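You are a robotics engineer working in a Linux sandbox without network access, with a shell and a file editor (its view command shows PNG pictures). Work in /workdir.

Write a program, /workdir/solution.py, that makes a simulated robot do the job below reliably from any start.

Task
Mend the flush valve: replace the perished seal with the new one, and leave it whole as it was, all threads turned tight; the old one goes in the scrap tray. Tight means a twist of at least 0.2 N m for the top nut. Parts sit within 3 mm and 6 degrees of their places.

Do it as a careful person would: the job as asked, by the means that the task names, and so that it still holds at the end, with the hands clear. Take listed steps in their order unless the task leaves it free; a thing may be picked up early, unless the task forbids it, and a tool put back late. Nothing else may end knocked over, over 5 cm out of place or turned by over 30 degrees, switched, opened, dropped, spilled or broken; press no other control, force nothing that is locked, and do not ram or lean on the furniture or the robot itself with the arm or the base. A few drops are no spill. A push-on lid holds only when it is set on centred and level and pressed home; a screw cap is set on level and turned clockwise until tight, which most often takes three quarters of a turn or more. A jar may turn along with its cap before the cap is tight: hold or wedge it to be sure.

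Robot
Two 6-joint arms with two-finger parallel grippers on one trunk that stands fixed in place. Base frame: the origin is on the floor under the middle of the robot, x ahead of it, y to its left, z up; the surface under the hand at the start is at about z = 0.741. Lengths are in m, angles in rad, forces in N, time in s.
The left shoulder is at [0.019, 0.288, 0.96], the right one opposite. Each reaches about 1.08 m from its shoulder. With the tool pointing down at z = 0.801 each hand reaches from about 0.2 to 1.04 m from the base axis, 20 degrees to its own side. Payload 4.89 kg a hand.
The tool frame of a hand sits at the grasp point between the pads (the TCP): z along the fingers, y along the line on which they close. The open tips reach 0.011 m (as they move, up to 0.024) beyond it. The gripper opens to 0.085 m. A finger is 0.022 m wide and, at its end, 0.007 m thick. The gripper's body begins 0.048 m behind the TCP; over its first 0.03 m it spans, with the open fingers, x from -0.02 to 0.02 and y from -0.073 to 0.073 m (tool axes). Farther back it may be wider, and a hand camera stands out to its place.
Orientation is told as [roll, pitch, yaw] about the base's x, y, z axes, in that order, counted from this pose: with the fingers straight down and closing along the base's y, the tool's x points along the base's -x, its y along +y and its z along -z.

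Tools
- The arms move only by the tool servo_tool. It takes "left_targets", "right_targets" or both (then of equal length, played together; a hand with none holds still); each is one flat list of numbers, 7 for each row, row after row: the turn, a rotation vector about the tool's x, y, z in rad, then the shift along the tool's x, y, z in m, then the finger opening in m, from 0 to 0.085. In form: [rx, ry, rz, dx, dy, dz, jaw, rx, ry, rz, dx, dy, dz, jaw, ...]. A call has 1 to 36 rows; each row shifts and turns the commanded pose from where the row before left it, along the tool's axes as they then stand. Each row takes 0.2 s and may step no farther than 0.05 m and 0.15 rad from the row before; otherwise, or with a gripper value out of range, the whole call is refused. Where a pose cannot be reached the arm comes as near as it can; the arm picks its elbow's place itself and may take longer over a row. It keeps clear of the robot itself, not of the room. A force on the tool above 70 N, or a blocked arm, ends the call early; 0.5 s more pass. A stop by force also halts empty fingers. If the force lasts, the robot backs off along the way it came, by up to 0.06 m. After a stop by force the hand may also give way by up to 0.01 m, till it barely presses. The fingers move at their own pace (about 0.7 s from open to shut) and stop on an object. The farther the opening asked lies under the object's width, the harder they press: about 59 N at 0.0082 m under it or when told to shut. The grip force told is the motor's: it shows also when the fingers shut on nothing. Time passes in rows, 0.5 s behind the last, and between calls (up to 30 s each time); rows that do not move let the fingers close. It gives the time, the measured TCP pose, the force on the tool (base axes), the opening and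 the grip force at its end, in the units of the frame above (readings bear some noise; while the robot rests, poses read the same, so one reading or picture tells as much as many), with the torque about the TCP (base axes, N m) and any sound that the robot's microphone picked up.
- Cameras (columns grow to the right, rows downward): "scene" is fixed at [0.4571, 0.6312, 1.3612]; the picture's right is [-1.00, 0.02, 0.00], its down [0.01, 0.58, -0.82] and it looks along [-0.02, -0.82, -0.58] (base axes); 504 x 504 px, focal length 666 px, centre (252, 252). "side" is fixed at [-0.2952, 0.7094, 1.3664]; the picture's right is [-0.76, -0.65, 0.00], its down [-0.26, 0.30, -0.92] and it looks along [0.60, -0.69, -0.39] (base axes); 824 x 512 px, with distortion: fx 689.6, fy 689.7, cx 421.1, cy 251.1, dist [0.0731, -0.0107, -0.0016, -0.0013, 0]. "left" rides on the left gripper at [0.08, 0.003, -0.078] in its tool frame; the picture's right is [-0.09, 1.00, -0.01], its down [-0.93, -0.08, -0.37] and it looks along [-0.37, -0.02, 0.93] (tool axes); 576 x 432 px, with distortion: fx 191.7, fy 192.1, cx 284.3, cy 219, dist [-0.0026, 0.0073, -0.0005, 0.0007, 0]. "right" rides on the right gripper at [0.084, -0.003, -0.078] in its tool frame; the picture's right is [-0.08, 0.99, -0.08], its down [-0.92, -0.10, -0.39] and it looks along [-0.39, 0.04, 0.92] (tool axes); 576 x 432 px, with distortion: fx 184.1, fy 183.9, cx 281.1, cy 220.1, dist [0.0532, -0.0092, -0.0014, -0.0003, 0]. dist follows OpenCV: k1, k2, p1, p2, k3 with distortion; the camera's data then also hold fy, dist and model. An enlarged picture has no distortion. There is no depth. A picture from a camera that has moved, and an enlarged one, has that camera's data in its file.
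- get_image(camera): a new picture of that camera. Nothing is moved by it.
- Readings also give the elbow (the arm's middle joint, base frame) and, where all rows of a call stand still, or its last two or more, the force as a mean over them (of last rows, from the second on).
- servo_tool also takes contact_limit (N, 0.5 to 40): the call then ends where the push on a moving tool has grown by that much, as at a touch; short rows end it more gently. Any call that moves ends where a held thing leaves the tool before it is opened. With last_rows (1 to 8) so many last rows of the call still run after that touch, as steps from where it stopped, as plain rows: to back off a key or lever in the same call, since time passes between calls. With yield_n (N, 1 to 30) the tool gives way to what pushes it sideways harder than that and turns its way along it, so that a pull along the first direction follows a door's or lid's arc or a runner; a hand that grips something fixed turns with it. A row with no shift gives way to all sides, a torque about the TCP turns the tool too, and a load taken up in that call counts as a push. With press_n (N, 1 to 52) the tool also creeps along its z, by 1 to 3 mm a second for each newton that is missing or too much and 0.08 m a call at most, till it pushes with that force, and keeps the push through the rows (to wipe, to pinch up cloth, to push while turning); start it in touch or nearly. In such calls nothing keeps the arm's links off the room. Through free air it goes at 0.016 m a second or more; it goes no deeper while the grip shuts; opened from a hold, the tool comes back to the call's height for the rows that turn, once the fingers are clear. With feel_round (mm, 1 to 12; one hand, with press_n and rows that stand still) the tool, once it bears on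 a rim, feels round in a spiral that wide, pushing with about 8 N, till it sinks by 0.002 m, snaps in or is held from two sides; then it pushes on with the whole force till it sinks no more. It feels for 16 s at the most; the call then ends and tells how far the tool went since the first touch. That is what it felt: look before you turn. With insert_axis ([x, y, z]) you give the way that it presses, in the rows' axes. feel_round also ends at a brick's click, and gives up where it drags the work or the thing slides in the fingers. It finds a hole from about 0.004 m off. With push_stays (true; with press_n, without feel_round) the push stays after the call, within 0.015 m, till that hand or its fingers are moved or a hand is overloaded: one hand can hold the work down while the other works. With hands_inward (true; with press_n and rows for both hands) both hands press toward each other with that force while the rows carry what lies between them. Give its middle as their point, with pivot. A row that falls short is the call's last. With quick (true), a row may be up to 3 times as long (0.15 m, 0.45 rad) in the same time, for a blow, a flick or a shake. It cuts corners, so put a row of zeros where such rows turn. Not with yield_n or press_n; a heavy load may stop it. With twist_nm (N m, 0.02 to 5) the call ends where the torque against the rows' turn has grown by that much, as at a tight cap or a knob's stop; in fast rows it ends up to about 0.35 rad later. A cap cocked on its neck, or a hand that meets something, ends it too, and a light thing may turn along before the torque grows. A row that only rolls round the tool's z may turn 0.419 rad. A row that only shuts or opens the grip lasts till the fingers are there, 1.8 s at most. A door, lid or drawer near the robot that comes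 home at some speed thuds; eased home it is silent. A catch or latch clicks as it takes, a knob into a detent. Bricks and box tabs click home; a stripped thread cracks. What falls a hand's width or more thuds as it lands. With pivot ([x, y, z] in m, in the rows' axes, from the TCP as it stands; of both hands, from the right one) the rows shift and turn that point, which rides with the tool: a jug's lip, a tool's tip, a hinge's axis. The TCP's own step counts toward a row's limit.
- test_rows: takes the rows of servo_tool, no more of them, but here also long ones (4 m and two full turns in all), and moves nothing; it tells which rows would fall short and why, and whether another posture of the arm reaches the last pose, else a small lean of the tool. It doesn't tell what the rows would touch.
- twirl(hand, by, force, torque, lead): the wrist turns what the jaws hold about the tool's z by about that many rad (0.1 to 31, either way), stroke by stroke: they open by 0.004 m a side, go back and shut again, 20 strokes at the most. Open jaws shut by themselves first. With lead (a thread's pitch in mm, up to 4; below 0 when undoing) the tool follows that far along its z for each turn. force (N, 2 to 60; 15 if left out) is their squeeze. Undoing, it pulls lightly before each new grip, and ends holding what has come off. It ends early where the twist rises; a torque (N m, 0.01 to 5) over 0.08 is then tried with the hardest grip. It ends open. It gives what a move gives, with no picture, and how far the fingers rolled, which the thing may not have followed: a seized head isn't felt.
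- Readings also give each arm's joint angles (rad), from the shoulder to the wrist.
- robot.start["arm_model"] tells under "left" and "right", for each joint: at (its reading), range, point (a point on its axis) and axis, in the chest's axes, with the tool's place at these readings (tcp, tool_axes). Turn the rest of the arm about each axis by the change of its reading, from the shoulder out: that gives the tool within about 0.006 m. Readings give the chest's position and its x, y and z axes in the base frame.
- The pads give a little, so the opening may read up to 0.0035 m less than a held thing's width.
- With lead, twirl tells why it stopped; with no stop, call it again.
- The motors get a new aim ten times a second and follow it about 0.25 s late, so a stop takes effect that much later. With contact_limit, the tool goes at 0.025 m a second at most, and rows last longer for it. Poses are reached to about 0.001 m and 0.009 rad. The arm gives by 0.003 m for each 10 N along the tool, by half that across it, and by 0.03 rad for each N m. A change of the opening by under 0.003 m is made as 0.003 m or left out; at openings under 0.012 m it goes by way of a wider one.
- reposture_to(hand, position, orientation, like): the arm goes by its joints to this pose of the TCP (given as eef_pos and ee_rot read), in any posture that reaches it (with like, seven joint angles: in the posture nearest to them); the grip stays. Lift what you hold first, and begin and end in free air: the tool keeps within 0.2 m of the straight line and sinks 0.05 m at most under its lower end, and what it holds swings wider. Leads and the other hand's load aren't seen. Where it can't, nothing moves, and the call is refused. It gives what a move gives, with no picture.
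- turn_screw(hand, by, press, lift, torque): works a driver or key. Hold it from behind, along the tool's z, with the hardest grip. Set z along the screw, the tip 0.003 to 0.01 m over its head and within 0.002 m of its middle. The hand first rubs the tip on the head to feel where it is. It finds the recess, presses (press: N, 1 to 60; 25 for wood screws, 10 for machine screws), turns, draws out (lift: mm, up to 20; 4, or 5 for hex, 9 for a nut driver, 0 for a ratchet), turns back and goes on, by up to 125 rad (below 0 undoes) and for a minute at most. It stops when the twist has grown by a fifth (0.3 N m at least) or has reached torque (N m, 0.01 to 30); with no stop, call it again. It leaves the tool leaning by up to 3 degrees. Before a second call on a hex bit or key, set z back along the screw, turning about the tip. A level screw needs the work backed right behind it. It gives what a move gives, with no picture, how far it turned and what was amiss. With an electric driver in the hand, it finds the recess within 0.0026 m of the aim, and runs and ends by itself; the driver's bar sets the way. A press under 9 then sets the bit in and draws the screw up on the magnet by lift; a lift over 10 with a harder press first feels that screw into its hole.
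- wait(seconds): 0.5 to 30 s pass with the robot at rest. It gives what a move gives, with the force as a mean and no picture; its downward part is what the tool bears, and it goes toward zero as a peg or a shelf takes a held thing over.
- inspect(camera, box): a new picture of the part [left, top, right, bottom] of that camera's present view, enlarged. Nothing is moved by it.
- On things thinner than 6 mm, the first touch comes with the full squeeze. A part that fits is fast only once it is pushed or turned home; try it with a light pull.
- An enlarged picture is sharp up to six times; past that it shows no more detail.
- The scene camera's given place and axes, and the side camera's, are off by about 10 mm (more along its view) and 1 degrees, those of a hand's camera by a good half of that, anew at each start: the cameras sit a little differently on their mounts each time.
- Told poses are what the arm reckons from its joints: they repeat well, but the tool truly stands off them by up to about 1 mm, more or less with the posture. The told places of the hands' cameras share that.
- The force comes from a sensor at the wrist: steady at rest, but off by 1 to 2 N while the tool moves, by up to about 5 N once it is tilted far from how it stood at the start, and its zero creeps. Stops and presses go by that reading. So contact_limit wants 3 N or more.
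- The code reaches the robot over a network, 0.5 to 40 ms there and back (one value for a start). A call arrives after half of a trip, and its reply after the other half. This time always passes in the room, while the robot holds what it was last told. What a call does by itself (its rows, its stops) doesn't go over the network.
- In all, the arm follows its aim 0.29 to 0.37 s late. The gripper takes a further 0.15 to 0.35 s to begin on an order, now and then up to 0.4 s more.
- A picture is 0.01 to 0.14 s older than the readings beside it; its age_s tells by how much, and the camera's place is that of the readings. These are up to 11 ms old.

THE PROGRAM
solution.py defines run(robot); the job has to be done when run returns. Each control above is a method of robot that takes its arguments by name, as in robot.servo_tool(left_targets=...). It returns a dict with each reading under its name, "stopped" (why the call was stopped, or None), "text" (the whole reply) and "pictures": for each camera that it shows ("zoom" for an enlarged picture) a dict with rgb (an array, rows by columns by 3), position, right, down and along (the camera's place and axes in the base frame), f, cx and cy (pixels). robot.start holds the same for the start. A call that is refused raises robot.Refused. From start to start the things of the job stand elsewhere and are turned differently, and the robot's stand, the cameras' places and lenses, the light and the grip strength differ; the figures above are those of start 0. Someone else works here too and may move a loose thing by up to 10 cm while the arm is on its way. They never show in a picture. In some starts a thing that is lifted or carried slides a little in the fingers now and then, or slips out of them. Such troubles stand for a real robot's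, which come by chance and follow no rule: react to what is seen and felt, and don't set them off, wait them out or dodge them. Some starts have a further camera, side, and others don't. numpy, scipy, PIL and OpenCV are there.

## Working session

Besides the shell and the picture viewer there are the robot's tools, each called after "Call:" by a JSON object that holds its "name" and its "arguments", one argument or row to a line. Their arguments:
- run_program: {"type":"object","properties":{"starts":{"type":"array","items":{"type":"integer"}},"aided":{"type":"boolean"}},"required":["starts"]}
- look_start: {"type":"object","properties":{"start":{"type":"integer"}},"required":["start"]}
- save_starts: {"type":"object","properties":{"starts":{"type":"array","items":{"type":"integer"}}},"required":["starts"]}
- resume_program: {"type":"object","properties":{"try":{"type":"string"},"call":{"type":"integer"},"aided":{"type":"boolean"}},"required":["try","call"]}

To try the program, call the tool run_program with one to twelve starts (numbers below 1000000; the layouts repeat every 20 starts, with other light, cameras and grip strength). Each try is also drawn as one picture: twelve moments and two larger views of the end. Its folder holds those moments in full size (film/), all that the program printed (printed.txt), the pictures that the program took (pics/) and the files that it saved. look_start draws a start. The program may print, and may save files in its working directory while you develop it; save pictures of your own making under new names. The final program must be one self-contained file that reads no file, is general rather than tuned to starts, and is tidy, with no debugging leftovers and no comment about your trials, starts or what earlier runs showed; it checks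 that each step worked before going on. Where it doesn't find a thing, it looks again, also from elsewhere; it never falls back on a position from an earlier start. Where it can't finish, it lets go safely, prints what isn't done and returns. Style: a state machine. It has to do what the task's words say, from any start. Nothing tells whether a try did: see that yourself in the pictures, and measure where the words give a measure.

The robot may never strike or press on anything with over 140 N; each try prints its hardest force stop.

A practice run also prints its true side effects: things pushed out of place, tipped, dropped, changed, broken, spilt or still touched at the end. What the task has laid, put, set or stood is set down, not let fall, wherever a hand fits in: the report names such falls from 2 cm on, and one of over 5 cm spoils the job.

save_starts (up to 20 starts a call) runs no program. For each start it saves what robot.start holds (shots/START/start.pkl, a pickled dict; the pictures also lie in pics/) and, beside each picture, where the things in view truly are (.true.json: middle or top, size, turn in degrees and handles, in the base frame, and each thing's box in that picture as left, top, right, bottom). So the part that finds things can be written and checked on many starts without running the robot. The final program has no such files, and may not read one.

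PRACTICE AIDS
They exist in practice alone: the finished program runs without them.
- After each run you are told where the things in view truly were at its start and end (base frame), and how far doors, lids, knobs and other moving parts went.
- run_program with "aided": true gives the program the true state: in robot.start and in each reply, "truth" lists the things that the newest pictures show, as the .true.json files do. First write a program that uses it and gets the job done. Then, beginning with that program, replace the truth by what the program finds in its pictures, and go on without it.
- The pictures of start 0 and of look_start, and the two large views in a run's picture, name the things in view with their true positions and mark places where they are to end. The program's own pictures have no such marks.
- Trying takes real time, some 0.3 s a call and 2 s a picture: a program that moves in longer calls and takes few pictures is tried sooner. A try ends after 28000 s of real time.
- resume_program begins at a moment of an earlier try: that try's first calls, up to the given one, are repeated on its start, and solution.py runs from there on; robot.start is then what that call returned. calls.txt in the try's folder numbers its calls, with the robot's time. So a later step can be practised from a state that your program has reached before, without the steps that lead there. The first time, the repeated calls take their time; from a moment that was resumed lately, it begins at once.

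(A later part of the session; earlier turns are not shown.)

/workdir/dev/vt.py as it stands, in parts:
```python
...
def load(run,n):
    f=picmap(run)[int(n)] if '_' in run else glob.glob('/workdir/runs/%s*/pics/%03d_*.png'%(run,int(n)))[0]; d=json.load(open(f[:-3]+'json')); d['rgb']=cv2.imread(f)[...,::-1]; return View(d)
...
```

```bash
cd /workdir; cat dev/ev.py; python dev/ev.py 017 | cut -c1-220; ls runs/017_start21; cat shots/0/pics/*scene.true.json | python -c "
import json,sys
d=json.load(sys.stdin)
for t in (d if isinstance(d,list) else d.get('things',d)): print(t)
" | cut -c1-400
```

```text
import glob,re,sys,numpy as np
for run in sorted(glob.glob('/workdir/runs/%s*'%sys.argv[1])):
    st='';n=0; lo=0; M=[]
    for l in open(run+'/log.txt'):
        if l.startswith('=='): st=l.split()[1]
        m=re.match(r'(\d+) ',l)
        if m: n=int(m.group(1))
        if 'lower_over_rod/lift' in l: lo+=1
        if st=='tighten_nut' and 'turn_nut' in l: M.append(float(re.search(r' M(\S+)',l).group(1)))
        m=re.match(r'\s+match (\w+) (.*?) sup ([\d.]+) d\[(.*?)\] tilt ([\d.]+)',l)
        if m and (np.abs(np.array(m.group(4).split(),float)).max()>3.2 or float(m.group(3))<.55 or float(m.group(5))>3) and st not in('survey_board',) and m.group(1)!='centred' and (st,m.group(1))!=('scrap_seal','recognise') and m.group(2)!='xnew seal': print('  ',run[18:],n,st,re.sub(r'(?<=[ \[-])0\.','.',l.strip()[6:110]))
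        if re.search('heard|sound|thud|crack',l): print('  ',run[18:],st,l.strip()[:160])
    print(run[18:],'retries',lo,'M',M and (min(M),M[-1]),end=' | ')
   start21 37 measure_valve see_pillars housing sup .53 d[-.5 .9 .0] tilt .7 ERR[-.2 .1 -.5] ttilt 0
start21 retries 0 M (-0.22, 0.38) | start23 retries 0 M (-0.16, 0.42) | start24 retries 0 M (-0.23, 0.4) | start27 retries 0 M (-0.18, 0.34) |    start28 park_nut 114 l set_down/travel t162 [311.2 -201.0 905.9] F[-0.8 0.
   start28 123 park_nut recognise nut sup .06 d[3.6 .0 2.5] tilt .0 ERR[24.5 23.2 118.7] ttilt 90
   start28 123 park_nut recognise nut sup .05 d[3.5 -1.2 2.4] tilt 1.5 ERR[24.6 22.0 118.6] ttilt 90
   start28 127 park_nut recognise nut sup .27 d[-2.7 -3.7 4.5] tilt .0 ERR[218.5 -284.4 .3] ttilt 90
   start28 127 park_nut recognise nut sup .29 d[-3.8 -1.4 5.5] tilt 3.8 ERR[217.0 -282.4 1.3] ttilt 90
   start28 128 park_nut recognise nut sup .43 d[8.2 -8.5 -15.0] tilt .0 ERR[9.4 -9.2 -19.2] ttilt 90
   start28 128 park_nut recognise nut sup .37 d[-.2 2.2 .0] tilt .0 ERR[4.1 .1 -4.2] ttilt 90
   start28 128 park_nut recognise nut sup .49 d[6.7 -6.4 -6.7] tilt 20.8 ERR[6.5 -4.5 -11.4] ttilt 90
   start28 129 park_nut recognise nut sup .26 d[-5.5 -.0 7.8] tilt .0 ERR[240.7 -280.7 3.7] ttilt 90
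   start28 129 park_nut recognise nut sup .16 d[-1.1 -5.4 8.9] tilt 10.5 ERR[245.6 -284.7 4.5] ttilt 90
   start28 130 park_nut recognise nut sup .11 d[.6 -6.8 9.1] tilt .0 ERR[201.8 -277.5 4.9] ttilt 90
   start28 130 park_nut recognise nut sup .03 d[-1.9 -8.4 13.6] tilt 14.5 ERR[199.0 -277.0 9.2] ttilt 90
   start28 131 park_nut recognise nut sup .13 d[-4.6 -4.8 .2] tilt .0 ERR[-18.4 9.5 -4.0] ttilt 90
   start28 131 park_nut recognise nut sup .12 d[-1.9 3.0 .0] tilt .0 ERR[-20.2 12.4 -4.2] ttilt 90
   start28 131 park_nut recognise nut sup .13 d[-2.2 -3.1 1.6] tilt 14.1 ERR[-18.0 11.0 -2.8] ttilt 90
   start28 135 park_nut recognise nut sup .44 d[-1.2 -8.6 -11.2] tilt .0 ERR[.0 -9.3 -15.4] ttilt 90
   start28 135 park_nut recognise nut sup .42 d[-.4 -.8 .0] tilt .0 ERR[.2 -4.1 -4.2] ttilt 90
   start28 135 park_nut recognise nut sup .63 d[-.8 -6.6 -2.7] tilt 19.2 ERR[.7 -4.6 -7.3] ttilt 90
   start28 136 park_nut recognise nut sup .13 d[-2.8 -5.2 5.4] tilt .0 ERR[243.4 -285.9 1.2] ttilt 90
   start28 136 park_nut recognise nut sup .03 d[-6.8 -7.1 .3] tilt 29.3 ERR[242.7 -290.1 -4.9] ttilt 90
   start28 137 park_nut recognise nut sup .11 d[2.2 -4.3 10.6] tilt .0 ERR[218.4 -285.0 6.4] ttilt 90
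   start28 137 park_nut recognise nut sup .00 d[5.5 -6.7 12.3] tilt 5.2 ERR[221.2 -286.8 8.1] ttilt 90
   start28 138 park_nut recognise nut sup .00 d[22.4 -5.0 21.7] tilt .0 ERR[218.6 -285.7 17.5] ttilt 90
   start28 138 park_nut recognise nut sup .00 d[22.8 -6.8 23.8] tilt 20.4 ERR[221.9 -287.4 19.1] ttilt 90
   start28 139 park_nut recognise nut sup .19 d[-9.8 -17.0 9.1] tilt .0 ERR[-8.6 2.3 4.9] ttilt 90
   start28 139 park_nut recognise nut sup .10 d[7.4 -15.9 7.1] tilt 5.9 ERR[9.2 2.8 2.9] ttilt 90
   start28 143 park_nut recognise nut sup .43 d[7.8 .2 -12.3] tilt .0 ERR[9.1 -.5 -16.4] ttilt 90
   start28 143 park_nut recognise nut sup .40 d[1.0 2.3 .0] tilt .0 ERR[5.7 2.8 -4.2] ttilt 90
   start28 143 park_nut recognise nut sup .42 d[.8 2.2 -1.8] tilt 2.2 ERR[2.2 1.2 -6.0] ttilt 90
   start28 144 park_nut recognise nut sup .16 d[8.9 -6.8 17.8] tilt .0 ERR[230.1 -287.5 13.6] ttilt 90
   start28 144 park_nut recognise nut sup .19 d[10.7 -8.3 18.3] tilt 2.1 ERR[231.6 -288.9 14.1] ttilt 90
   start28 145 park_nut recognise nut sup .00 d[15.9 -6.6 22.8] tilt .0 ERR[217.1 -287.3 18.6] ttilt 90
   start28 145 park_nut recognise nut sup .13 d[14.0 -6.1 20.5] tilt 5.6 ERR[214.5 -286.6 16.3] ttilt 90
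   start28 146 park_nut recognise nut sup .25 d[5.5 -20.1 -.8] tilt .0 ERR[1.8 -.8 -5.0] ttilt 90
   start28 146 park_nut recognise nut sup .29 d[2.8 4.1 .0] tilt .0 ERR[4.3 3.3 -4.2] ttilt 90
   start28 146 park_nut recognise nut sup .06 d[16.8 -12.7 5.0] tilt 14.8 ERR[11.0 5.8 .6] ttilt 90
   start28 147 park_nut recognise nut sup .03 d[-15.3 11.9 -4.7] tilt .0 ERR[5.9 11.2 -8.8] ttilt 90
   start28 147 park_nut recognise nut sup .19 d[-.9 -5.3 .0] tilt .0 ERR[3.4 6.2 -4.2] ttilt 90
   start28 147 park_nut recognise nut sup .05 d[-14.1 10.4 -6.0] tilt 8.9 ERR[6.2 10.7 -10.3] ttilt 90
   start28 151 park_nut recognise nut sup .33 d[10.9 -9.6 -15.9] tilt .0 ERR[12.1 -10.2 -20.1] ttilt 90
   start28 151 park_nut recognise nut sup .33 d[-.5 1.9 .0] tilt .0 ERR[4.9 -.5 -4.2] ttilt 90
   start28 151 park_nut recognise nut sup .36 d[6.3 -5.8 -8.5] tilt 28.6 ERR[6.7 -10.3 -13.7] ttilt 90
   start28 152 park_nut recognise nut sup .13 d[-4.2 -4.3 9.3] tilt .0 ERR[242.1 -285.0 5.1] ttilt 90
   start28 152 park_nut recognise nut sup .11 d[-4.0 -7.7 8.9] tilt 12.3 ERR[242.7 -286.7 4.5] ttilt 90
   start28 153 park_nut recognise nut sup .15 d[4.0 -3.6 9.7] tilt .0 ERR[215.2 -284.3 5.5] ttilt 90
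   start28 153 park_nut recognise nut sup .16 d[6.6 -2.9 10.9] tilt 8.7 ERR[216.6 -283.3 6.6] ttilt 90
   start28 154 park_nut recognise nut sup .15 d[6.9 -4.5 15.4] tilt .0 ERR[198.1 -285.2 11.3] ttilt 90
   start28 154 park_nut recognise nut sup .02 d[9.2 -8.6 17.8] tilt 11.9 ERR[198.7 -289.7 13.5] ttilt 90
   start28 155 park_nut recognise nut sup .37 d[-9.2 -1.2 -16.1] tilt .0 ERR[7.0 -16.9 -20.3] ttilt 90
   start28 155 park_nut recognise nut sup .33 d[-.0 -.9 .0] tilt .0 ERR[.4 -9.6 -4.2] ttilt 90
   start28 155 park_nut recognise nut sup .44 d[-12.5 2.5 -11.2] tilt 11.8 ERR[4.7 -14.6 -15.6] ttilt 90
   start28 160 park_nut recognise nut sup .50 d[-1.3 -12.6 -8.8] tilt .0 ERR[-.0 -13.3 -13.0] ttilt 90
   start28 160 park_nut recognise nut sup .49 d[.9 -.3 .0] tilt .0 ERR[1.6 -5.8 -4.2] ttilt 90
   start28 160 park_nut recognise nut sup .51 d[-3.3 -11.2 -4.9] tilt 19.3 ERR[.5 -10.8 -9.5] ttilt 90
   start28 161 park_nut recognise nut sup .20 d[.4 -6.2 3.1] tilt .0 ERR[246.6 -281.9 -1.1] ttilt 90
   start28 161 park_nut recognise nut sup .30 d[6.6 .4 10.1] tilt 18.7 ERR[250.9 -273.4 5.5] ttilt 90
   start28 162 park_nut recognise nut sup .12 d[-3.4 -2.5 1.9] tilt .0 ERR[217.8 -283.2 -2.3] ttilt 90
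   start28 162 park_nut recognise nut sup .12 d[.1 .0 .0] tilt .0 ERR[219.1 -286.7 -4.2] ttilt 90
   start28 162 park_nut recognise nut sup .20 d[-12.5 -7.3 7.8] tilt 4.7 ERR[208.8 -287.3 3.6] ttilt 90
   start28 163 park_nut recognise nut sup .28 d[6.0 -1.6 4.7] tilt .0 ERR[207.2 -282.3 .5] ttilt 90
   start28 163 park_nut recognise nut sup .36 d[2.4 2.2 7.1] tilt 17.0 ERR[205.5 -277.0 2.5] ttilt 90
   start28 164 park_nut recognise nut sup .11 d[6.7 -13.5 13.6] tilt .0 ERR[7.9 5.8 9.4] ttilt 90
   start28 164 park_nut recognise nut sup .16 d[5.7 -14.3 11.7] tilt 7.4 ERR[5.8 5.0 7.4] ttilt 90
   start28 168 park_nut recognise nut sup .67 d[-1.2 -1.3 5.7] tilt .0 ERR[.0 -2.0 1.5] ttilt 90
   start28 168 park_nut recognise nut sup 1.00 d[-.3 -3.5 4.8] tilt 17.2 ERR[-1.1 -2.9 .3] ttilt 90
   start28 172 park_nut recognise nut sup .33 d[6.5 3.7 -4.0] tilt 17.2 ERR[5.4 .8 -3.8] ttilt 90
   start28 172 park_nut recognise nut sup .34 d[1.0 -1.4 .0] tilt 17.2 ERR[6.9 -1.0 -4.6] ttilt 90
   start28 172 park_nut recognise nut sup .53 d[9.6 -.6 -6.9] tilt 28.2 ERR[7.8 -2.0 -7.2] ttilt 90
   start28 176 park_nut recognise nut sup .48 d[11.2 -6.4 -17.3] tilt .0 ERR[12.4 -7.1 -21.5] ttilt 90
   start28 176 park_nut recognise nut sup .37 d[-.6 1.7 .0] tilt .0 ERR[4.7 .9 -4.2] ttilt 90
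   start28 176 park_nut recognise nut sup .38 d[5.3 -4.7 -2.5] tilt 22.5 ERR[4.6 -2.9 -7.3] ttilt 90
   start28 177 park_nut recognise nut sup .28 d[-3.0 -4.8 5.5] tilt .0 ERR[238.3 -285.5 1.3] ttilt 90
   start28 177 park_nut recognise nut sup .28 d[-4.1 -3.5 5.9] tilt 3.0 ERR[237.3 -284.5 1.7] ttilt 90
   start28 178 park_nut recognise nut sup .10 d[-3.5 -5.8 3.8] tilt .0 ERR[207.7 -286.5 -.4] ttilt 90
   start28 178 park_nut recognise nut sup .15 d[-3.5 -4.2 3.1] tilt 8.1 ERR[207.7 -286.1 -1.2] ttilt 90
   start28 179 park_nut recognise nut sup .15 d[4.4 -4.4 6.5] tilt .0 ERR[195.6 -285.1 2.4] ttilt 90
   start28 179 park_nut recognise nut sup .13 d[4.7 .9 9.3] tilt 3.9 ERR[195.3 -279.9 5.1] ttilt 90
   start28 180 park_nut recognise nut sup .32 d[3.8 2.5 18.0] tilt .0 ERR[175.0 -278.2 13.8] ttilt 90
   start28 180 park_nut recognise nut sup .03 d[20.8 4.8 11.6] tilt 49.2 ERR[187.6 -280.5 4.5] ttilt 90
   start28 184 park_nut recognise nut sup .47 d[-.3 -9.2 -14.3] tilt .0 ERR[.9 -9.9 -18.5] ttilt 90
   start28 184 park_nut recognise nut sup .40 d[-.4 -.5 .0] tilt .0 ERR[.4 -3.8 -4.2] ttilt 90
   start28 184 park_nut recognise nut sup .53 d[-.5 -5.1 -.5] tilt 22.3 ERR[1.1 -2.7 -5.3] ttilt 90
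   start28 185 park_nut recognise nut sup .21 d[.1 -5.1 6.1] tilt .0 ERR[231.3 -285.8 1.9] ttilt 90
   start28 185 park_nut recognise nut sup .21 d[-5.1 -5.3 6.9] tilt 11.5 ERR[227.8 -285.8 2.5] ttilt 90
   start28 186 park_nut recognise nut sup .11 d[2.0 -9.8 11.0] tilt .0 ERR[253.2 -280.5 6.8] ttilt 90
   start28 186 park_nut recognise nut sup .03 d[-3.8 -8.0 17.7] tilt 21.4 ERR[247.6 -275.6 13.0] ttilt 90
   start28 187 park_nut recognise nut sup .13 d[2.5 -5.7 12.8] tilt .0 ERR[213.8 -286.4 8.6] ttilt 90
   start28 187 park_nut recognise nut sup .00 d[3.1 -4.5 15.8] tilt 6.7 ERR[213.3 -284.9 11.5] ttilt 90
   start28 188 park_nut recognise nut sup .16 d[-9.2 11.1 -5.8] tilt .0 ERR[-8.0 -9.6 -10.0] ttilt 90
   start28 188 park_nut recognise nut sup .21 d[3.0 -3.2 .0] tilt .0 ERR[-4.9 -10.1 -4.2] ttilt 90
   start28 188 park_nut recognise nut sup .21 d[-8.8 9.5 -7.4] tilt 17.8 ERR[-9.7 -9.8 -12.0] ttilt 90
   start28 192 park_nut recognise nut sup .45 d[9.0 1.9 -12.4] tilt .0 ERR[10.2 1.2 -16.6] ttilt 90
   start28 192 park_nut recognise nut sup .39 d[-1.1 -.7 .0] tilt .0 ERR[4.0 .6 -4.2] ttilt 90
   start28 192 park_nut recognise nut sup .56 d[7.3 2.3 -4.0] tilt 13.1 ERR[6.6 1.3 -8.4] ttilt 90
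   start28 193 park_nut recognise nut sup .06 d[-5.3 -15.3 12.3] tilt .0 ERR[210.9 -296.0 8.1] ttilt 90
   start28 193 park_nut recognise nut sup .00 d[-6.9 -21.8 12.8] tilt 25.1 ERR[210.8 -305.7 7.9] ttilt 90
   start28 194 park_nut recognise nut sup .39 d[13.1 -18.2 -12.8] tilt .0 ERR[9.3 1.1 -17.0] ttilt 90
   start28 194 park_nut recognise nut sup .34 d[-.1 -.8 .0] tilt .0 ERR[3.9 .5 -4.2] ttilt 90
   start28 194 park_nut recognise nut sup .37 d[8.4 -20.1 .4] tilt 20.6 ERR[1.8 -.4 -4.3] ttilt 90
   start28 195 park_nut recognise nut sup .15 d[-12.8 9.0 -6.6] tilt .0 ERR[8.4 8.3 -10.8] ttilt 90
   start28 195 park_nut recognise nut sup .31 d[2.8 -4.9 .0] tilt .0 ERR[8.4 3.4 -4.2] ttilt 90
   start28 195 park_nut recognise nut sup .06 d[-12.2 8.6 -4.9] tilt 13.9 ERR[7.9 9.6 -9.3] ttilt 90
   start28 196 park_nut recognise nut sup .00 d[-9.6 -8.8 -4.2] tilt .0 ERR[226.6 -289.5 -8.4] ttilt 90
   start28 196 park_nut recognise nut sup .01 d[2.7 -2.1 .0] tilt .0 ERR[224.9 -288.1 -4.2] ttilt 90
   start28 196 park_nut recognise nut sup .03 d[-6.5 -25.0 12.5] tilt 10.1 ERR[231.0 -306.3 8.1] ttilt 90
   start28 200 park_nut recognise nut sup .35 d[9.7 -4.8 -10.6] tilt .0 ERR[10.9 -5.5 -14.7] ttilt 90
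   start28 200 park_nut recognise nut sup .39 d[-.9 1.3 .0] tilt .0 ERR[5.0 .2 -4.2] ttilt 90
   start28 200 park_nut recognise nut sup .44 d[4.6 .1 -2.4] tilt 18.0 ERR[7.8 -2.2 -7.0] ttilt 90
   start28 201 park_nut recognise nut sup .15 d[.8 -5.6 9.5] tilt .0 ERR[222.0 -286.3 5.3] ttilt 90
   start28 201 park_nut recognise nut sup .13 d[.6 -3.9 12.5] tilt 11.9 ERR[220.2 -283.9 8.1] ttilt 90
   start28 202 park_nut recognise nut sup .26 d[-4.0 -5.8 9.3] tilt .0 ERR[237.2 -286.5 5.1] ttilt 90
   start28 202 park_nut recognise nut sup .10 d[-5.2 -10.7 6.6] tilt 13.8 ERR[237.6 -290.3 2.1] ttilt 90
   start28 203 park_nut recognise nut sup .16 d[1.6 -4.6 14.8] tilt .0 ERR[202.8 -285.3 10.7] ttilt 90
   start28 203 park_nut recognise nut sup .14 d[1.7 -9.9 15.9] tilt 23.1 ERR[203.0 -287.3 11.1] ttilt 90
   start28 204 park_nut recognise nut sup .16 d[-2.8 .2 -1.2] tilt .0 ERR[-16.6 14.5 -5.4] ttilt 90
   start28 204 park_nut recognise nut sup .19 d[-.2 -.3 .0] tilt .0 ERR[-17.3 14.7 -4.2] ttilt 90
   start28 204 park_nut recognise nut sup .16 d[-3.3 .0 -1.4] tilt 4.1 ERR[-16.6 14.0 -5.6] ttilt 90
   start28 209 park_nut recognise nut sup .43 d[-.3 -9.0 -3.8] tilt .0 ERR[.9 -9.7 -8.0] ttilt 90
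   start28 209 park_nut recognise nut sup .50 d[.3 .1 .0] tilt .0 ERR[1.5 -6.2 -4.2] ttilt 90
   start28 209 park_nut recognise nut sup .64 d[-1.8 -10.4 .3] tilt 34.1 ERR[.2 -6.6 -5.3] ttilt 90
   start28 210 park_nut recognise nut sup .22 d[9.7 -2.7 10.9] tilt .0 ERR[255.9 -283.4 6.7] ttilt 90
   start28 210 park_nut recognise nut sup .30 d[7.9 4.1 9.4] tilt 17.4 ERR[252.3 -274.9 4.9] ttilt 90
   start28 211 park_nut recognise nut sup .02 d[-8.6 -1.6 4.4] tilt .0 ERR[217.6 -282.3 .3] ttilt 90
   start28 211 park_nut recognise nut sup .11 d[-13.8 -6.6 9.9] tilt 19.0 ERR[209.7 -287.0 5.2] ttilt 90
   start28 212 park_nut recognise nut sup .25 d[3.9 -.9 3.1] tilt .0 ERR[210.1 -281.6 -1.1] ttilt 90
   start28 212 park_nut recognise nut sup .39 d[.0 -.1 6.0] tilt 14.5 ERR[207.6 -279.2 1.5] ttilt 90
   start28 213 park_nut recognise nut sup .22 d[-1.2 -7.2 11.3] tilt .0 ERR[250.0 -267.9 7.1] ttilt 90
   start28 213 park_nut recognise nut sup .21 d[-3.9 -1.2 20.9] tilt 31.8 ERR[247.0 -257.5 15.4] ttilt 90
   start28 217 park_nut recognise nut sup .72 d[-1.5 -1.3 5.4] tilt .0 ERR[-.3 -2.0 1.2] ttilt 90
   start28 221 park_nut recognise nut sup .44 d[7.7 -.5 -11.1] tilt .0 ERR[7.4 -2.5 -9.9] ttilt 90
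   start28 221 park_nut recognise nut sup .33 d[-.4 1.0 .0] tilt .0 ERR[4.7 .5 -4.2] ttilt 90
   start28 221 park_nut recognise nut sup .51 d[4.9 1.9 -6.7] tilt 14.6 ERR[6.4 -1.1 -5.8] ttilt 90
   start28 225 park_nut recognise nut sup .46 d[10.8 -6.2 -15.8] tilt .0 ERR[12.1 -6.9 -20.0] ttilt 90
   start28 225 park_nut recognise nut sup .32 d[-.4 1.5 .0] tilt .0 ERR[5.1 .5 -4.2] ttilt 90
   start28 225 park_nut recognise nut sup .43 d[8.3 -4.3 -6.0] tilt 19.4 ERR[7.6 -3.0 -10.7] ttilt 90
   start28 226 park_nut recognise nut sup .08 d[-7.1 -2.9 7.0] tilt .0 ERR[219.1 -283.6 2.8] ttilt 90
   start28 226 park_nut recognise nut sup .05 d[-3.2 -8.3 -.5] tilt 21.4 ERR[224.8 -291.4 -5.2] ttilt 90
< truncated lines 152-175 >
...RR[210.7 -299.4 6.6] ttilt 90
   start28 243 park_nut recognise nut sup .37 d[12.6 -18.3 -9.7] tilt .0 ERR[8.8 1.0 -13.9] ttilt 90
   start28 243 park_nut recognise nut sup .39 d[-.7 -.8 .0] tilt .0 ERR[4.0 .4 -4.2] ttilt 90
   start28 243 park_nut recognise nut sup .34 d[8.6 -19.5 -.4] tilt 20.0 ERR[2.0 -.5 -5.1] ttilt 90
   start28 244 park_nut recognise nut sup .01 d[12.6 -5.7 20.7] tilt .0 ERR[208.8 -286.4 16.5] ttilt 90
   start28 244 park_nut recognise nut sup .05 d[12.0 -4.0 20.9] tilt 11.9 ERR[208.3 -286.4 16.5] ttilt 90
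   start28 245 park_nut recognise nut sup .08 d[-12.3 9.8 -5.7] tilt .0 ERR[8.9 9.1 -9.9] ttilt 90
   start28 245 park_nut recognise nut sup .16 d[2.2 -5.2 .0] tilt .0 ERR[8.7 3.8 -4.2] ttilt 90
   start28 245 park_nut recognise nut sup .05 d[-11.8 8.0 -5.6] tilt 17.3 ERR[8.2 9.5 -10.1] ttilt 90
   start28 249 park_nut recognise nut sup .34 d[10.9 -6.0 -13.0] tilt .0 ERR[12.1 -6.7 -17.2] ttilt 90
   start28 249 park_nut recognise nut sup .37 d[-.9 1.4 .0] tilt .0 ERR[5.0 .3 -4.2] ttilt 90
   start28 249 park_nut recognise nut sup .46 d[4.4 .4 -2.1] tilt 18.0 ERR[7.6 -2.0 -6.7] ttilt 90
   start28 250 park_nut recognise nut sup .13 d[.5 -4.5 9.9] tilt .0 ERR[221.8 -285.2 5.7] ttilt 90
   start28 250 park_nut recognise nut sup .16 d[1.6 -2.6 11.5] tilt 11.6 ERR[221.1 -283.5 7.2] ttilt 90
   start28 251 park_nut recognise nut sup .16 d[-2.3 -8.1 6.9] tilt .0 ERR[238.9 -288.8 2.7] ttilt 90
   start28 251 park_nut recognise nut sup .12 d[-6.8 -11.3 5.3] tilt 17.4 ERR[236.8 -291.4 .7] ttilt 90
   start28 252 park_nut recognise nut sup .15 d[6.1 -5.4 12.4] tilt .0 ERR[207.3 -286.1 8.3] ttilt 90
   start28 252 park_nut recognise nut sup .13 d[2.2 -8.9 15.3] tilt 18.5 ERR[203.2 -287.0 10.7] ttilt 90
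   start28 253 park_nut recognise nut sup .19 d[-3.2 .0 -1.1] tilt .0 ERR[-16.9 14.4 -5.3] ttilt 90
   start28 253 park_nut recognise nut sup .19 d[-.1 -.0 .0] tilt .0 ERR[-17.5 14.7 -4.2] ttilt 90
   start28 253 park_nut recognise nut sup .19 d[-2.9 .1 -1.1] tilt 2.0 ERR[-17.0 14.3 -5.3] ttilt 90
   start28 258 park_nut recognise nut sup .46 d[.1 -6.5 -1.4] tilt .0 ERR[1.3 -7.2 -5.6] ttilt 90
   start28 258 park_nut recognise nut sup .37 d[-2.4 -.6 .0] tilt .0 ERR[-1.0 -6.5 -4.2] ttilt 90
   start28 258 park_nut recognise nut sup .73 d[-.6 -6.8 3.6] tilt 34.2 ERR[1.0 -2.9 -2.0] ttilt 90
   start28 262 park_nut recognise nut sup .44 d[5.3 -2.2 -3.8] tilt 34.2 ERR[6.2 -5.1 -5.8] ttilt 90
   start28 262 park_nut recognise nut sup .43 d[.0 .0 .0] tilt 34.2 ERR[6.2 -4.9 -5.6] ttilt 90
   start28 262 park_nut recognise nut sup .54 d[4.8 -.7 -3.8] tilt 20.5 ERR[5.7 -5.3 -4.9] ttilt 90
   start28 266 park_nut recognise nut sup .49 d[10.5 -5.6 -16.1] tilt .0 ERR[11.8 -6.3 -20.3] ttilt 90
   start28 266 park_nut recognise nut sup .35 d[-.4 1.4 .0] tilt .0 ERR[4.8 .8 -4.2] ttilt 90
   start28 266 park_nut recognise nut sup .33 d[5.9 -5.3 -4.6] tilt 21.0 ERR[5.3 -3.7 -9.3] ttilt 90
   start28 267 park_nut recognise nut sup .15 d[-5.2 -5.0 5.6] tilt .0 ERR[231.0 -285.7 1.4] ttilt 90
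   start28 267 park_nut recognise nut sup .03 d[-8.8 -5.2 -2.0] tilt 36.4 ERR[230.6 -289.6 -7.8] ttilt 90
   start28 268 park_nut recognise nut sup .26 d[-1.0 -2.5 6.7] tilt .0 ERR[200.2 -283.2 2.5] ttilt 90
   start28 268 park_nut recognise nut sup .23 d[.5 -.2 7.7] tilt 8.2 ERR[200.7 -281.4 3.4] ttilt 90
   start28 269 park_nut recognise nut sup .16 d[3.2 -4.9 11.3] tilt .0 ERR[184.5 -285.6 7.2] ttilt 90
   start28 269 park_nut recognise nut sup .11 d[3.5 -4.8 15.0] tilt 18.3 ERR[183.5 -283.2 10.4] ttilt 90
   start28 270 park_nut recognise nut sup .16 d[-2.9 .8 -1.2] tilt .0 ERR[-16.7 15.1 -5.4] ttilt 90
   start28 270 park_nut recognise nut sup .16 d[-.6 -.1 .0] tilt .0 ERR[-17.7 15.4 -4.2] ttilt 90
   start28 270 park_nut recognise nut sup .16 d[-3.3 .5 -1.6] tilt 1.3 ERR[-17.2 14.7 -5.8] ttilt 90
   start28 274 park_nut recognise nut sup .47 d[-.3 -11.0 -18.9] tilt .0 ERR[1.0 -11.7 -23.1] ttilt 90
   start28 274 park_nut recognise nut sup .39 d[-.4 -.6 .0] tilt .0 ERR[.4 -3.8 -4.2] ttilt 90
   start28 274 park_nut recognise nut sup .61 d[-.9 -6.3 -3.3] tilt 22.6 ERR[1.1 -3.9 -8.1] ttilt 90
   start28 275 park_nut recognise nut sup .13 d[-.9 -6.8 5.2] tilt .0 ERR[245.3 -287.5 1.0] ttilt 90
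   start28 275 park_nut recognise nut sup .03 d[-6.3 -6.9 -1.1] tilt 33.5 ERR[243.4 -290.6 -6.7] ttilt 90
   start28 276 park_nut recognise nut sup .13 d[.2 -3.6 8.7] tilt .0 ERR[226.4 -284.3 4.5] ttilt 90
   start28 276 park_nut recognise nut sup .14 d[.1 -6.1 8.0] tilt 7.8 ERR[227.0 -285.9 3.7] ttilt 90
   start28 277 park_nut recognise nut sup .13 d[3.8 -6.2 14.8] tilt .0 ERR[210.0 -286.9 10.6] ttilt 90
   start28 277 park_nut recognise nut sup .11 d[-3.3 -9.5 19.7] tilt 20.0 ERR[203.9 -287.5 15.0] ttilt 90
   start28 278 park_nut recognise nut sup .10 d[3.7 -2.4 1.7] tilt .0 ERR[4.9 16.9 -2.5] ttilt 90
   start28 278 park_nut recognise nut sup .15 d[3.1 -.9 .0] tilt .0 ERR[8.1 15.3 -4.2] ttilt 90
   start28 278 park_nut recognise nut sup .10 d[4.1 -2.7 1.8] tilt 2.5 ERR[5.0 16.9 -2.4] ttilt 90
   start28 282 park_nut recognise nut sup .40 d[9.0 2.5 -12.1] tilt .0 ERR[10.2 1.8 -16.3] ttilt 90
   start28 282 park_nut recognise nut sup .37 d[1.9 .3 .0] tilt .0 ERR[7.1 2.0 -4.2] ttilt 90
   start28 282 park_nut recognise nut sup .46 d[8.0 2.6 -7.1] tilt 13.1 ERR[7.5 1.2 -11.5] ttilt 90
   start28 283 park_nut recognise nut sup .09 d[-10.4 -15.8 16.0] tilt .0 ERR[210.8 -296.5 11.8] ttilt 90
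   start28 283 park_nut recognise nut sup .00 d[-4.4 -17.7 10.0] tilt 21.3 ERR[217.3 -301.4 5.2] ttilt 90
   start28 284 park_nut recognise nut sup .19 d[-13.3 8.4 -7.3] tilt .0 ERR[7.9 7.7 -11.4] ttilt 90
   start28 284 park_nut recognise nut sup .31 d[2.6 -4.6 .0] tilt .0 ERR[7.5 3.0 -4.2] ttilt 90
   start28 284 park_nut recognise nut sup .11 d[-12.6 8.0 -6.9] tilt 18.3 ERR[6.9 9.2 -11.5] ttilt 90
   start28 285 park_nut recognise nut sup .03 d[10.2 -7.0 11.9] tilt .0 ERR[211.4 -287.7 7.7] ttilt 90
   start28 285 park_nut recognise nut sup .04 d[7.7 -4.1 12.0] tilt 19.5 ERR[206.9 -286.7 7.3] ttilt 90
   start28 286 park_nut recognise nut sup .31 d[13.5 -17.9 -15.4] tilt .0 ERR[9.7 1.4 -19.6] ttilt 90
   start28 286 park_nut recognise nut sup .35 d[.3 -.8 .0] tilt .0 ERR[3.7 .6 -4.2] ttilt 90
   start28 286 park_nut recognise nut sup .48 d[12.3 -17.1 -2.6] tilt 13.9 ERR[6.5 2.4 -7.0] ttilt 90
   start28 290 park_nut recognise nut sup .34 d[12.1 -7.0 -15.5] tilt .0 ERR[13.3 -7.7 -19.7] ttilt 90
   start28 290 park_nut recognise nut sup .34 d[-.9 1.4 .0] tilt .0 ERR[5.0 .1 -4.2] ttilt 90
   start28 290 park_nut recognise nut sup .46 d[4.4 .4 -1.9] tilt 17.6 ERR[7.5 -2.0 -6.5] ttilt 90
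   start28 291 park_nut recognise nut sup .13 d[-.5 -4.4 11.1] tilt .0 ERR[220.7 -285.0 6.9] ttilt 90
   start28 291 park_nut recognise nut sup .10 d[-3.1 -12.0 8.3] tilt 19.1 ERR[220.2 -290.9 3.7] ttilt 90
   start28 292 park_nut recognise nut sup .13 d[4.1 -4.6 14.1] tilt .0 ERR[205.3 -285.3 9.9] ttilt 90
   start28 292 park_nut recognise nut sup .16 d[2.0 -8.8 15.1] tilt 13.6 ERR[202.7 -287.6 10.7] ttilt 90
   start28 293 park_nut recognise nut sup .18 d[-4.0 -7.0 9.3] tilt .0 ERR[237.2 -287.7 5.1] ttilt 90
   start28 293 park_nut recognise nut sup .12 d[-6.4 -12.4 6.0] tilt 22.1 ERR[237.9 -292.3 1.2] ttilt 90
   start28 294 park_nut recognise nut sup .14 d[-2.9 .3 -.9] tilt .0 ERR[-16.7 14.6 -5.1] ttilt 90
   start28 294 park_nut recognise nut sup .16 d[-.4 -.4 .0] tilt .0 ERR[-17.5 14.5 -4.2] ttilt 90
   start28 294 park_nut recognise nut sup .17 d[-3.2 -.1 -1.3] tilt 3.3 ERR[-16.6 14.1 -5.5] ttilt 90
   start28 299 park_nut recognise nut sup .44 d[-1.4 -18.2 -9.0] tilt .0 ERR[-.2 -13.9 -13.2] ttilt 90
   start28 299 park_nut recognise nut sup .46 d[1.0 -.2 .0] tilt .0 ERR[1.5 -6.0 -4.2] ttilt 90
   start28 299 park_nut recognise nut sup .72 d[3.6 -9.0 3.1] tilt 32.8 ERR[.4 -3.8 -2.4] ttilt 90
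start28 retries 0 M [] |    start29 184 pull_seal recognise old seal sup .44 d[10.0 1.1 -10.3] tilt .0 ERR[33.6 15.4 -18.5] ttilt 0
   start29 188 pull_seal recognise old seal sup .31 d[-1.0 -9.0 -21.8] tilt .0 ERR[22.7 5.3 -30.1] ttilt 0
   start29 188 pull_seal recognise old seal sup .37 d[-2.5 -1.6 .0] tilt .0 ERR[10.9 -1.3 -8.3] ttilt 0
   start29 189 pull_seal recognise old seal sup .40 d[11.0 10.2 -3.9] tilt .0 ERR[34.7 24.6 -12.2] ttilt 0
   start29 190 pull_seal recognise old seal sup .60 d[1.7 14.6 -9.2] tilt .0 ERR[-79.7 233.9 -39.4] ttilt 0
   start29 190 pull_seal recognise old seal sup .82 d[1.7 9.0 -5.2] tilt 4.6 ERR[-79.6 228.5 -35.3] ttilt 0
   start29 194 pull_seal recognise old seal sup .34 d[12.9 -4.0 -3.4] tilt .0 ERR[-67.0 221.5 -33.6] ttilt 0
   start29 194 pull_seal recognise old seal sup .33 d[.5 2.6 .0] tilt .0 ERR[-67.4 222.3 -30.1] ttilt 0
   start29 194 pull_seal recognise old seal sup .36 d[10.1 -4.9 -3.9] tilt 28.4 ERR[-71.2 220.9 -34.4] ttilt 0
   start29 198 pull_seal recognise old seal sup .50 d[6.1 5.0 -3.8] tilt .0 ERR[-75.2 194.4 -33.9] ttilt 0
   start29 198 pull_seal recognise old seal sup .53 d[.5 .1 .0] tilt .0 ERR[-76.4 193.9 -30.1] ttilt 0
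   start29 198 pull_seal recognise old seal sup .33 d[10.3 7.6 -11.1] tilt 3.2 ERR[-71.2 197.0 -41.2] ttilt 0
   start29 199 pull_seal recognise old seal sup .78 d[1.9 -4.9 -6.8] tilt .0 ERR[-64.4 199.4 -36.9] ttilt 0
   start29 199 pull_seal recognise old seal sup .87 d[-.6 -5.8 -2.4] tilt 5.5 ERR[-66.7 198.6 -32.5] ttilt 0
   start29 203 pull_seal recognise old seal sup .72 d[-6.2 -.7 12.2] tilt .0 ERR[-73.1 197.9 -17.9] ttilt 0
   start29 207 pull_seal recognise old seal sup .75 d[-.3 -.5 5.8] tilt 4.7 ERR[-73.1 197.5 -12.1] ttilt 0
start29 retries 0 M [] | start31 retries 0 M (-0.17, 0.34) |    start32 33 measure_valve see_pillars housing sup .54 d[-.3 -.4 .0] tilt .4 ERR[-.8 -.4 .9] ttilt 0
   start32 33 measure_valve see_pillars housing sup .54 d[-.3 .1 .0] tilt .2 ERR[-.8 -.2 .9] ttilt 0
   start32 173 pull_seal recognise old seal sup .24 d[-11.8 10.2 5.3] tilt .0 ERR[-13.8 12.8 21.9] ttilt 4
   start32 180 pull_seal recognise old seal sup .47 d[7.8 -2.9 -4.4] tilt .0 ERR[3.8 -5.9 -63.1] ttilt 4
   start32 180 pull_seal recognise old seal sup .54 d[-1.6 1.4 .0] tilt .0 ERR[-.9 -9.9 -58.6] ttilt 4
   start32 184 pull_seal recognise old seal sup .76 d[-3.3 -2.4 -2.7] tilt .0 ERR[-3.0 -2.6 -61.4] ttilt 4
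   start32 187 pull_seal recognise old seal sup .50 d[7.0 -3.9 -3.7] tilt .0 ERR[2.9 -7.2 -62.3] ttilt 4
   start32 187 pull_seal recognise old seal sup .53 d[-1.3 1.7 .0] tilt .0 ERR[-.9 -10.0 -58.6] ttilt 4
   start32 194 pull_seal recognise old seal sup .54 d[7.0 -4.0 -3.4] tilt .0 ERR[2.9 -7.4 -62.0] ttilt 4
   start32 194 pull_seal recognise old seal sup .50 d[-1.4 1.6 .0] tilt .0 ERR[-.9 -9.8 -58.6] ttilt 4
   start32 198 pull_seal recognise old seal sup .77 d[-3.4 -2.5 -2.5] tilt .0 ERR[-3.0 -2.7 -61.1] ttilt 4
   start32 206 pull_seal recognise old seal sup .50 d[6.9 -3.6 -3.9] tilt .0 ERR[2.9 -6.9 -62.5] ttilt 4
   start32 206 pull_seal recognise old seal sup .53 d[-1.3 1.6 .0] tilt .0 ERR[-1.1 -10.0 -58.6] ttilt 4
   start32 213 pull_seal recognise old seal sup .55 d[.1 -4.9 -2.5] tilt .0 ERR[-4.1 -8.5 -61.1] ttilt 4
start32 retries 0 M [] | start33 retries 0 M (-0.16, 0.37) | start34 retries 0 M (-0.14, 0.42) |    start35 start_seal 209 l offer/travel t289 [483.7 -8.6 925.6] F[-0.3 0.6 -1.8] M0.03 g38.5 stopped in row 12 (left hand)
   start35 217 start_seal recognise new seal sup .00 d[-10.1 1.1 .1] tilt .0 ERR[-12.5 -29.5 135.2] ttilt 23
   start35 217 start_seal recognise new seal sup .00 d[-6.5 4.3 -3.5] tilt 7.8 ERR[-8.6 -25.9 131.7] ttilt 23
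   start35 221 start_seal recognise new seal sup .04 d[.7 -3.1 -16.0] tilt .0 ERR[-1.0 -33.9 -12.1] ttilt 23
   start35 221 start_seal recognise new seal sup .02 d[.5 2.2 .0] tilt .0 ERR[-7.0 -25.8 3.9] ttilt 23
   start35 222 start_seal recognise new seal sup .00 d[-18.4 4.1 -7.3] tilt .0 ERR[-20.8 -26.5 127.9] ttilt 23
   start35 222 start_seal recognise new seal sup .00 d[-6.1 -8.2 1.9] tilt 32.9 ERR[-7.3 -39.9 136.6] ttilt 23
   start35 223 start_seal recognise new seal sup .54 d[2.7 2.6 -.2] tilt .0 ERR[6.0 -3.1 -18.0] ttilt 23
   start35 223 start_seal recognise new seal sup .50 d[-.1 .1 .0] tilt .0 ERR[5.8 -3.0 -17.8] ttilt 23
   start35 223 start_seal recognise new seal sup 1.00 d[-3.2 4.6 17.7] tilt 22.6 ERR[.3 -.0 -.3] ttilt 23
   start35 226 start_seal recognise new seal sup .90 d[-.4 -.4 -.2] tilt 22.6 ERR[-.0 -.4 -.5] ttilt 23
   start35 230 start_seal recognise new seal sup .79 d[.3 .6 .6] tilt 22.6 ERR[.3 .3 .1] ttilt 23
start35 retries 0 M (-0.15, 0.34) | start36 retries 0 M (-0.16, 0.39) | 
calls.txt
film
film.png
log.txt
matches.pkl
pics
printed.txt
solution.py
{'name': 'new seal', 'centre': [0.483, 0.136, 0.767], 'size': [0.052, 0.052, 0.006], 'yaw': -55.0, 'tilt': 0, 'foot_top_z': [0.764, 0.77], 'box': [207, 395, 252, 434]}
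{'name': 'lift tube', 'centre': [0.443, -0.064, 0.811], 'size': [0.041, 0.041, 0.064], 'yaw': -89.0, 'tilt': 0, 'foot_top_z': [0.779, 0.843]}
{'name': 'valve float', 'centre': [0.443, -0.064, 0.797], 'size': [0.047, 0.047, 0.028], 'yaw': -89.0, 'tilt': 0, 'foot_top_z': [0.783, 0.811]}
{'name': 'valve housing', 'centre': [0.443, -0.064, 0.812], 'size': [0.069, 0.069, 0.103], 'yaw': -89.0, 'tilt': 0, 'foot_top_z': [0.761, 0.863], 'box': [235, 240, 287, 321]}
{'name': 'top nut', 'centre': [0.443, -0.064, 0.873], 'size': [0.028, 0.028, 0.017], 'yaw': 70.0, 'tilt': 0, 'foot_top_z': [0.865, 0.882], 'box': [250, 229, 272, 250]}
{'name': 'perished seal', 'centre': [0.443, -0.064, 0.776], 'size': [0.052, 0.052, 0.006], 'yaw': -89.0, 'tilt': 0, 'foot_top_z': [0.774, 0.779], 'box': [248, 300, 276, 310]}
{'name': 'scrap', 'top': [0.452, -0.252, 0.757], 'size': [0.11, 0.11], 'yaw': -71.0}
{'name': 'scrap tray', 'centre': [0.452, -0.252, 0.766], 'size': [0.117, 0.117, 0.025], 'yaw': -71.0, 'tilt': 0, 'foot_top_z': [0.753, 0.778], 'box': [210, 198, 298, 258]}
{'name': 'valve leaflet', 'centre': [0.777, -0.138, 0.874], 'size': [0.42, 0.193, 0.265], 'yaw': -72.0, 'tilt': 0, 'foot_top_z': [0.741, 1.006], 'box': [0, 115, 125, 395]}
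{'name': 'fire extinguisher', 'centre': [0.631, -0.616, 0.908], 'size': [0.192, 0.16, 0.489], 'yaw': -179.0, 'tilt': 0, 'foot_top_z': [0.664, 1.153], 'handles': [[0.579, -0.609, 1.083]], 'box': [105, 0, 202, 170]}
{'name': 'flush valve base', 'centre': [0.443, -0.064, 0.813], 'size': [0.084, 0.084, 0.12], 'yaw': -89.0, 'tilt': 0, 'foot_top_z': [0.753, 0.873], 'box': [231, 286, 293, 329]}
{'name': 'yellow t-shirt', 'centre': [0.62, 0.372, 0.769], 'corners': [[0.606, 0.261, 0.752], [0.738, 0.325, 0.748], [0.624, 0.472, 0.779], [0.528, 0.449, 0.754]], 'top_z': 0.814, 'own_corners': [[0.557, 0.389, 0.743], [0.587, 0.302, 0.743], [0.618, 0.276, 0.742], [0.575, 0.454, 0.742]], 'lies_open': 0.2, 'neck': [0.72, 0.352, 0.743]}
{'name': 'valve board', 'centre': [0.405, -0.065, 0.753], 'size': [0.542, 0.28, 0.023], 'yaw': -89.0, 'tilt': 0, 'foot_top_z': [0.741, 0.764], 'box': [173, 205, 433, 482]}
```

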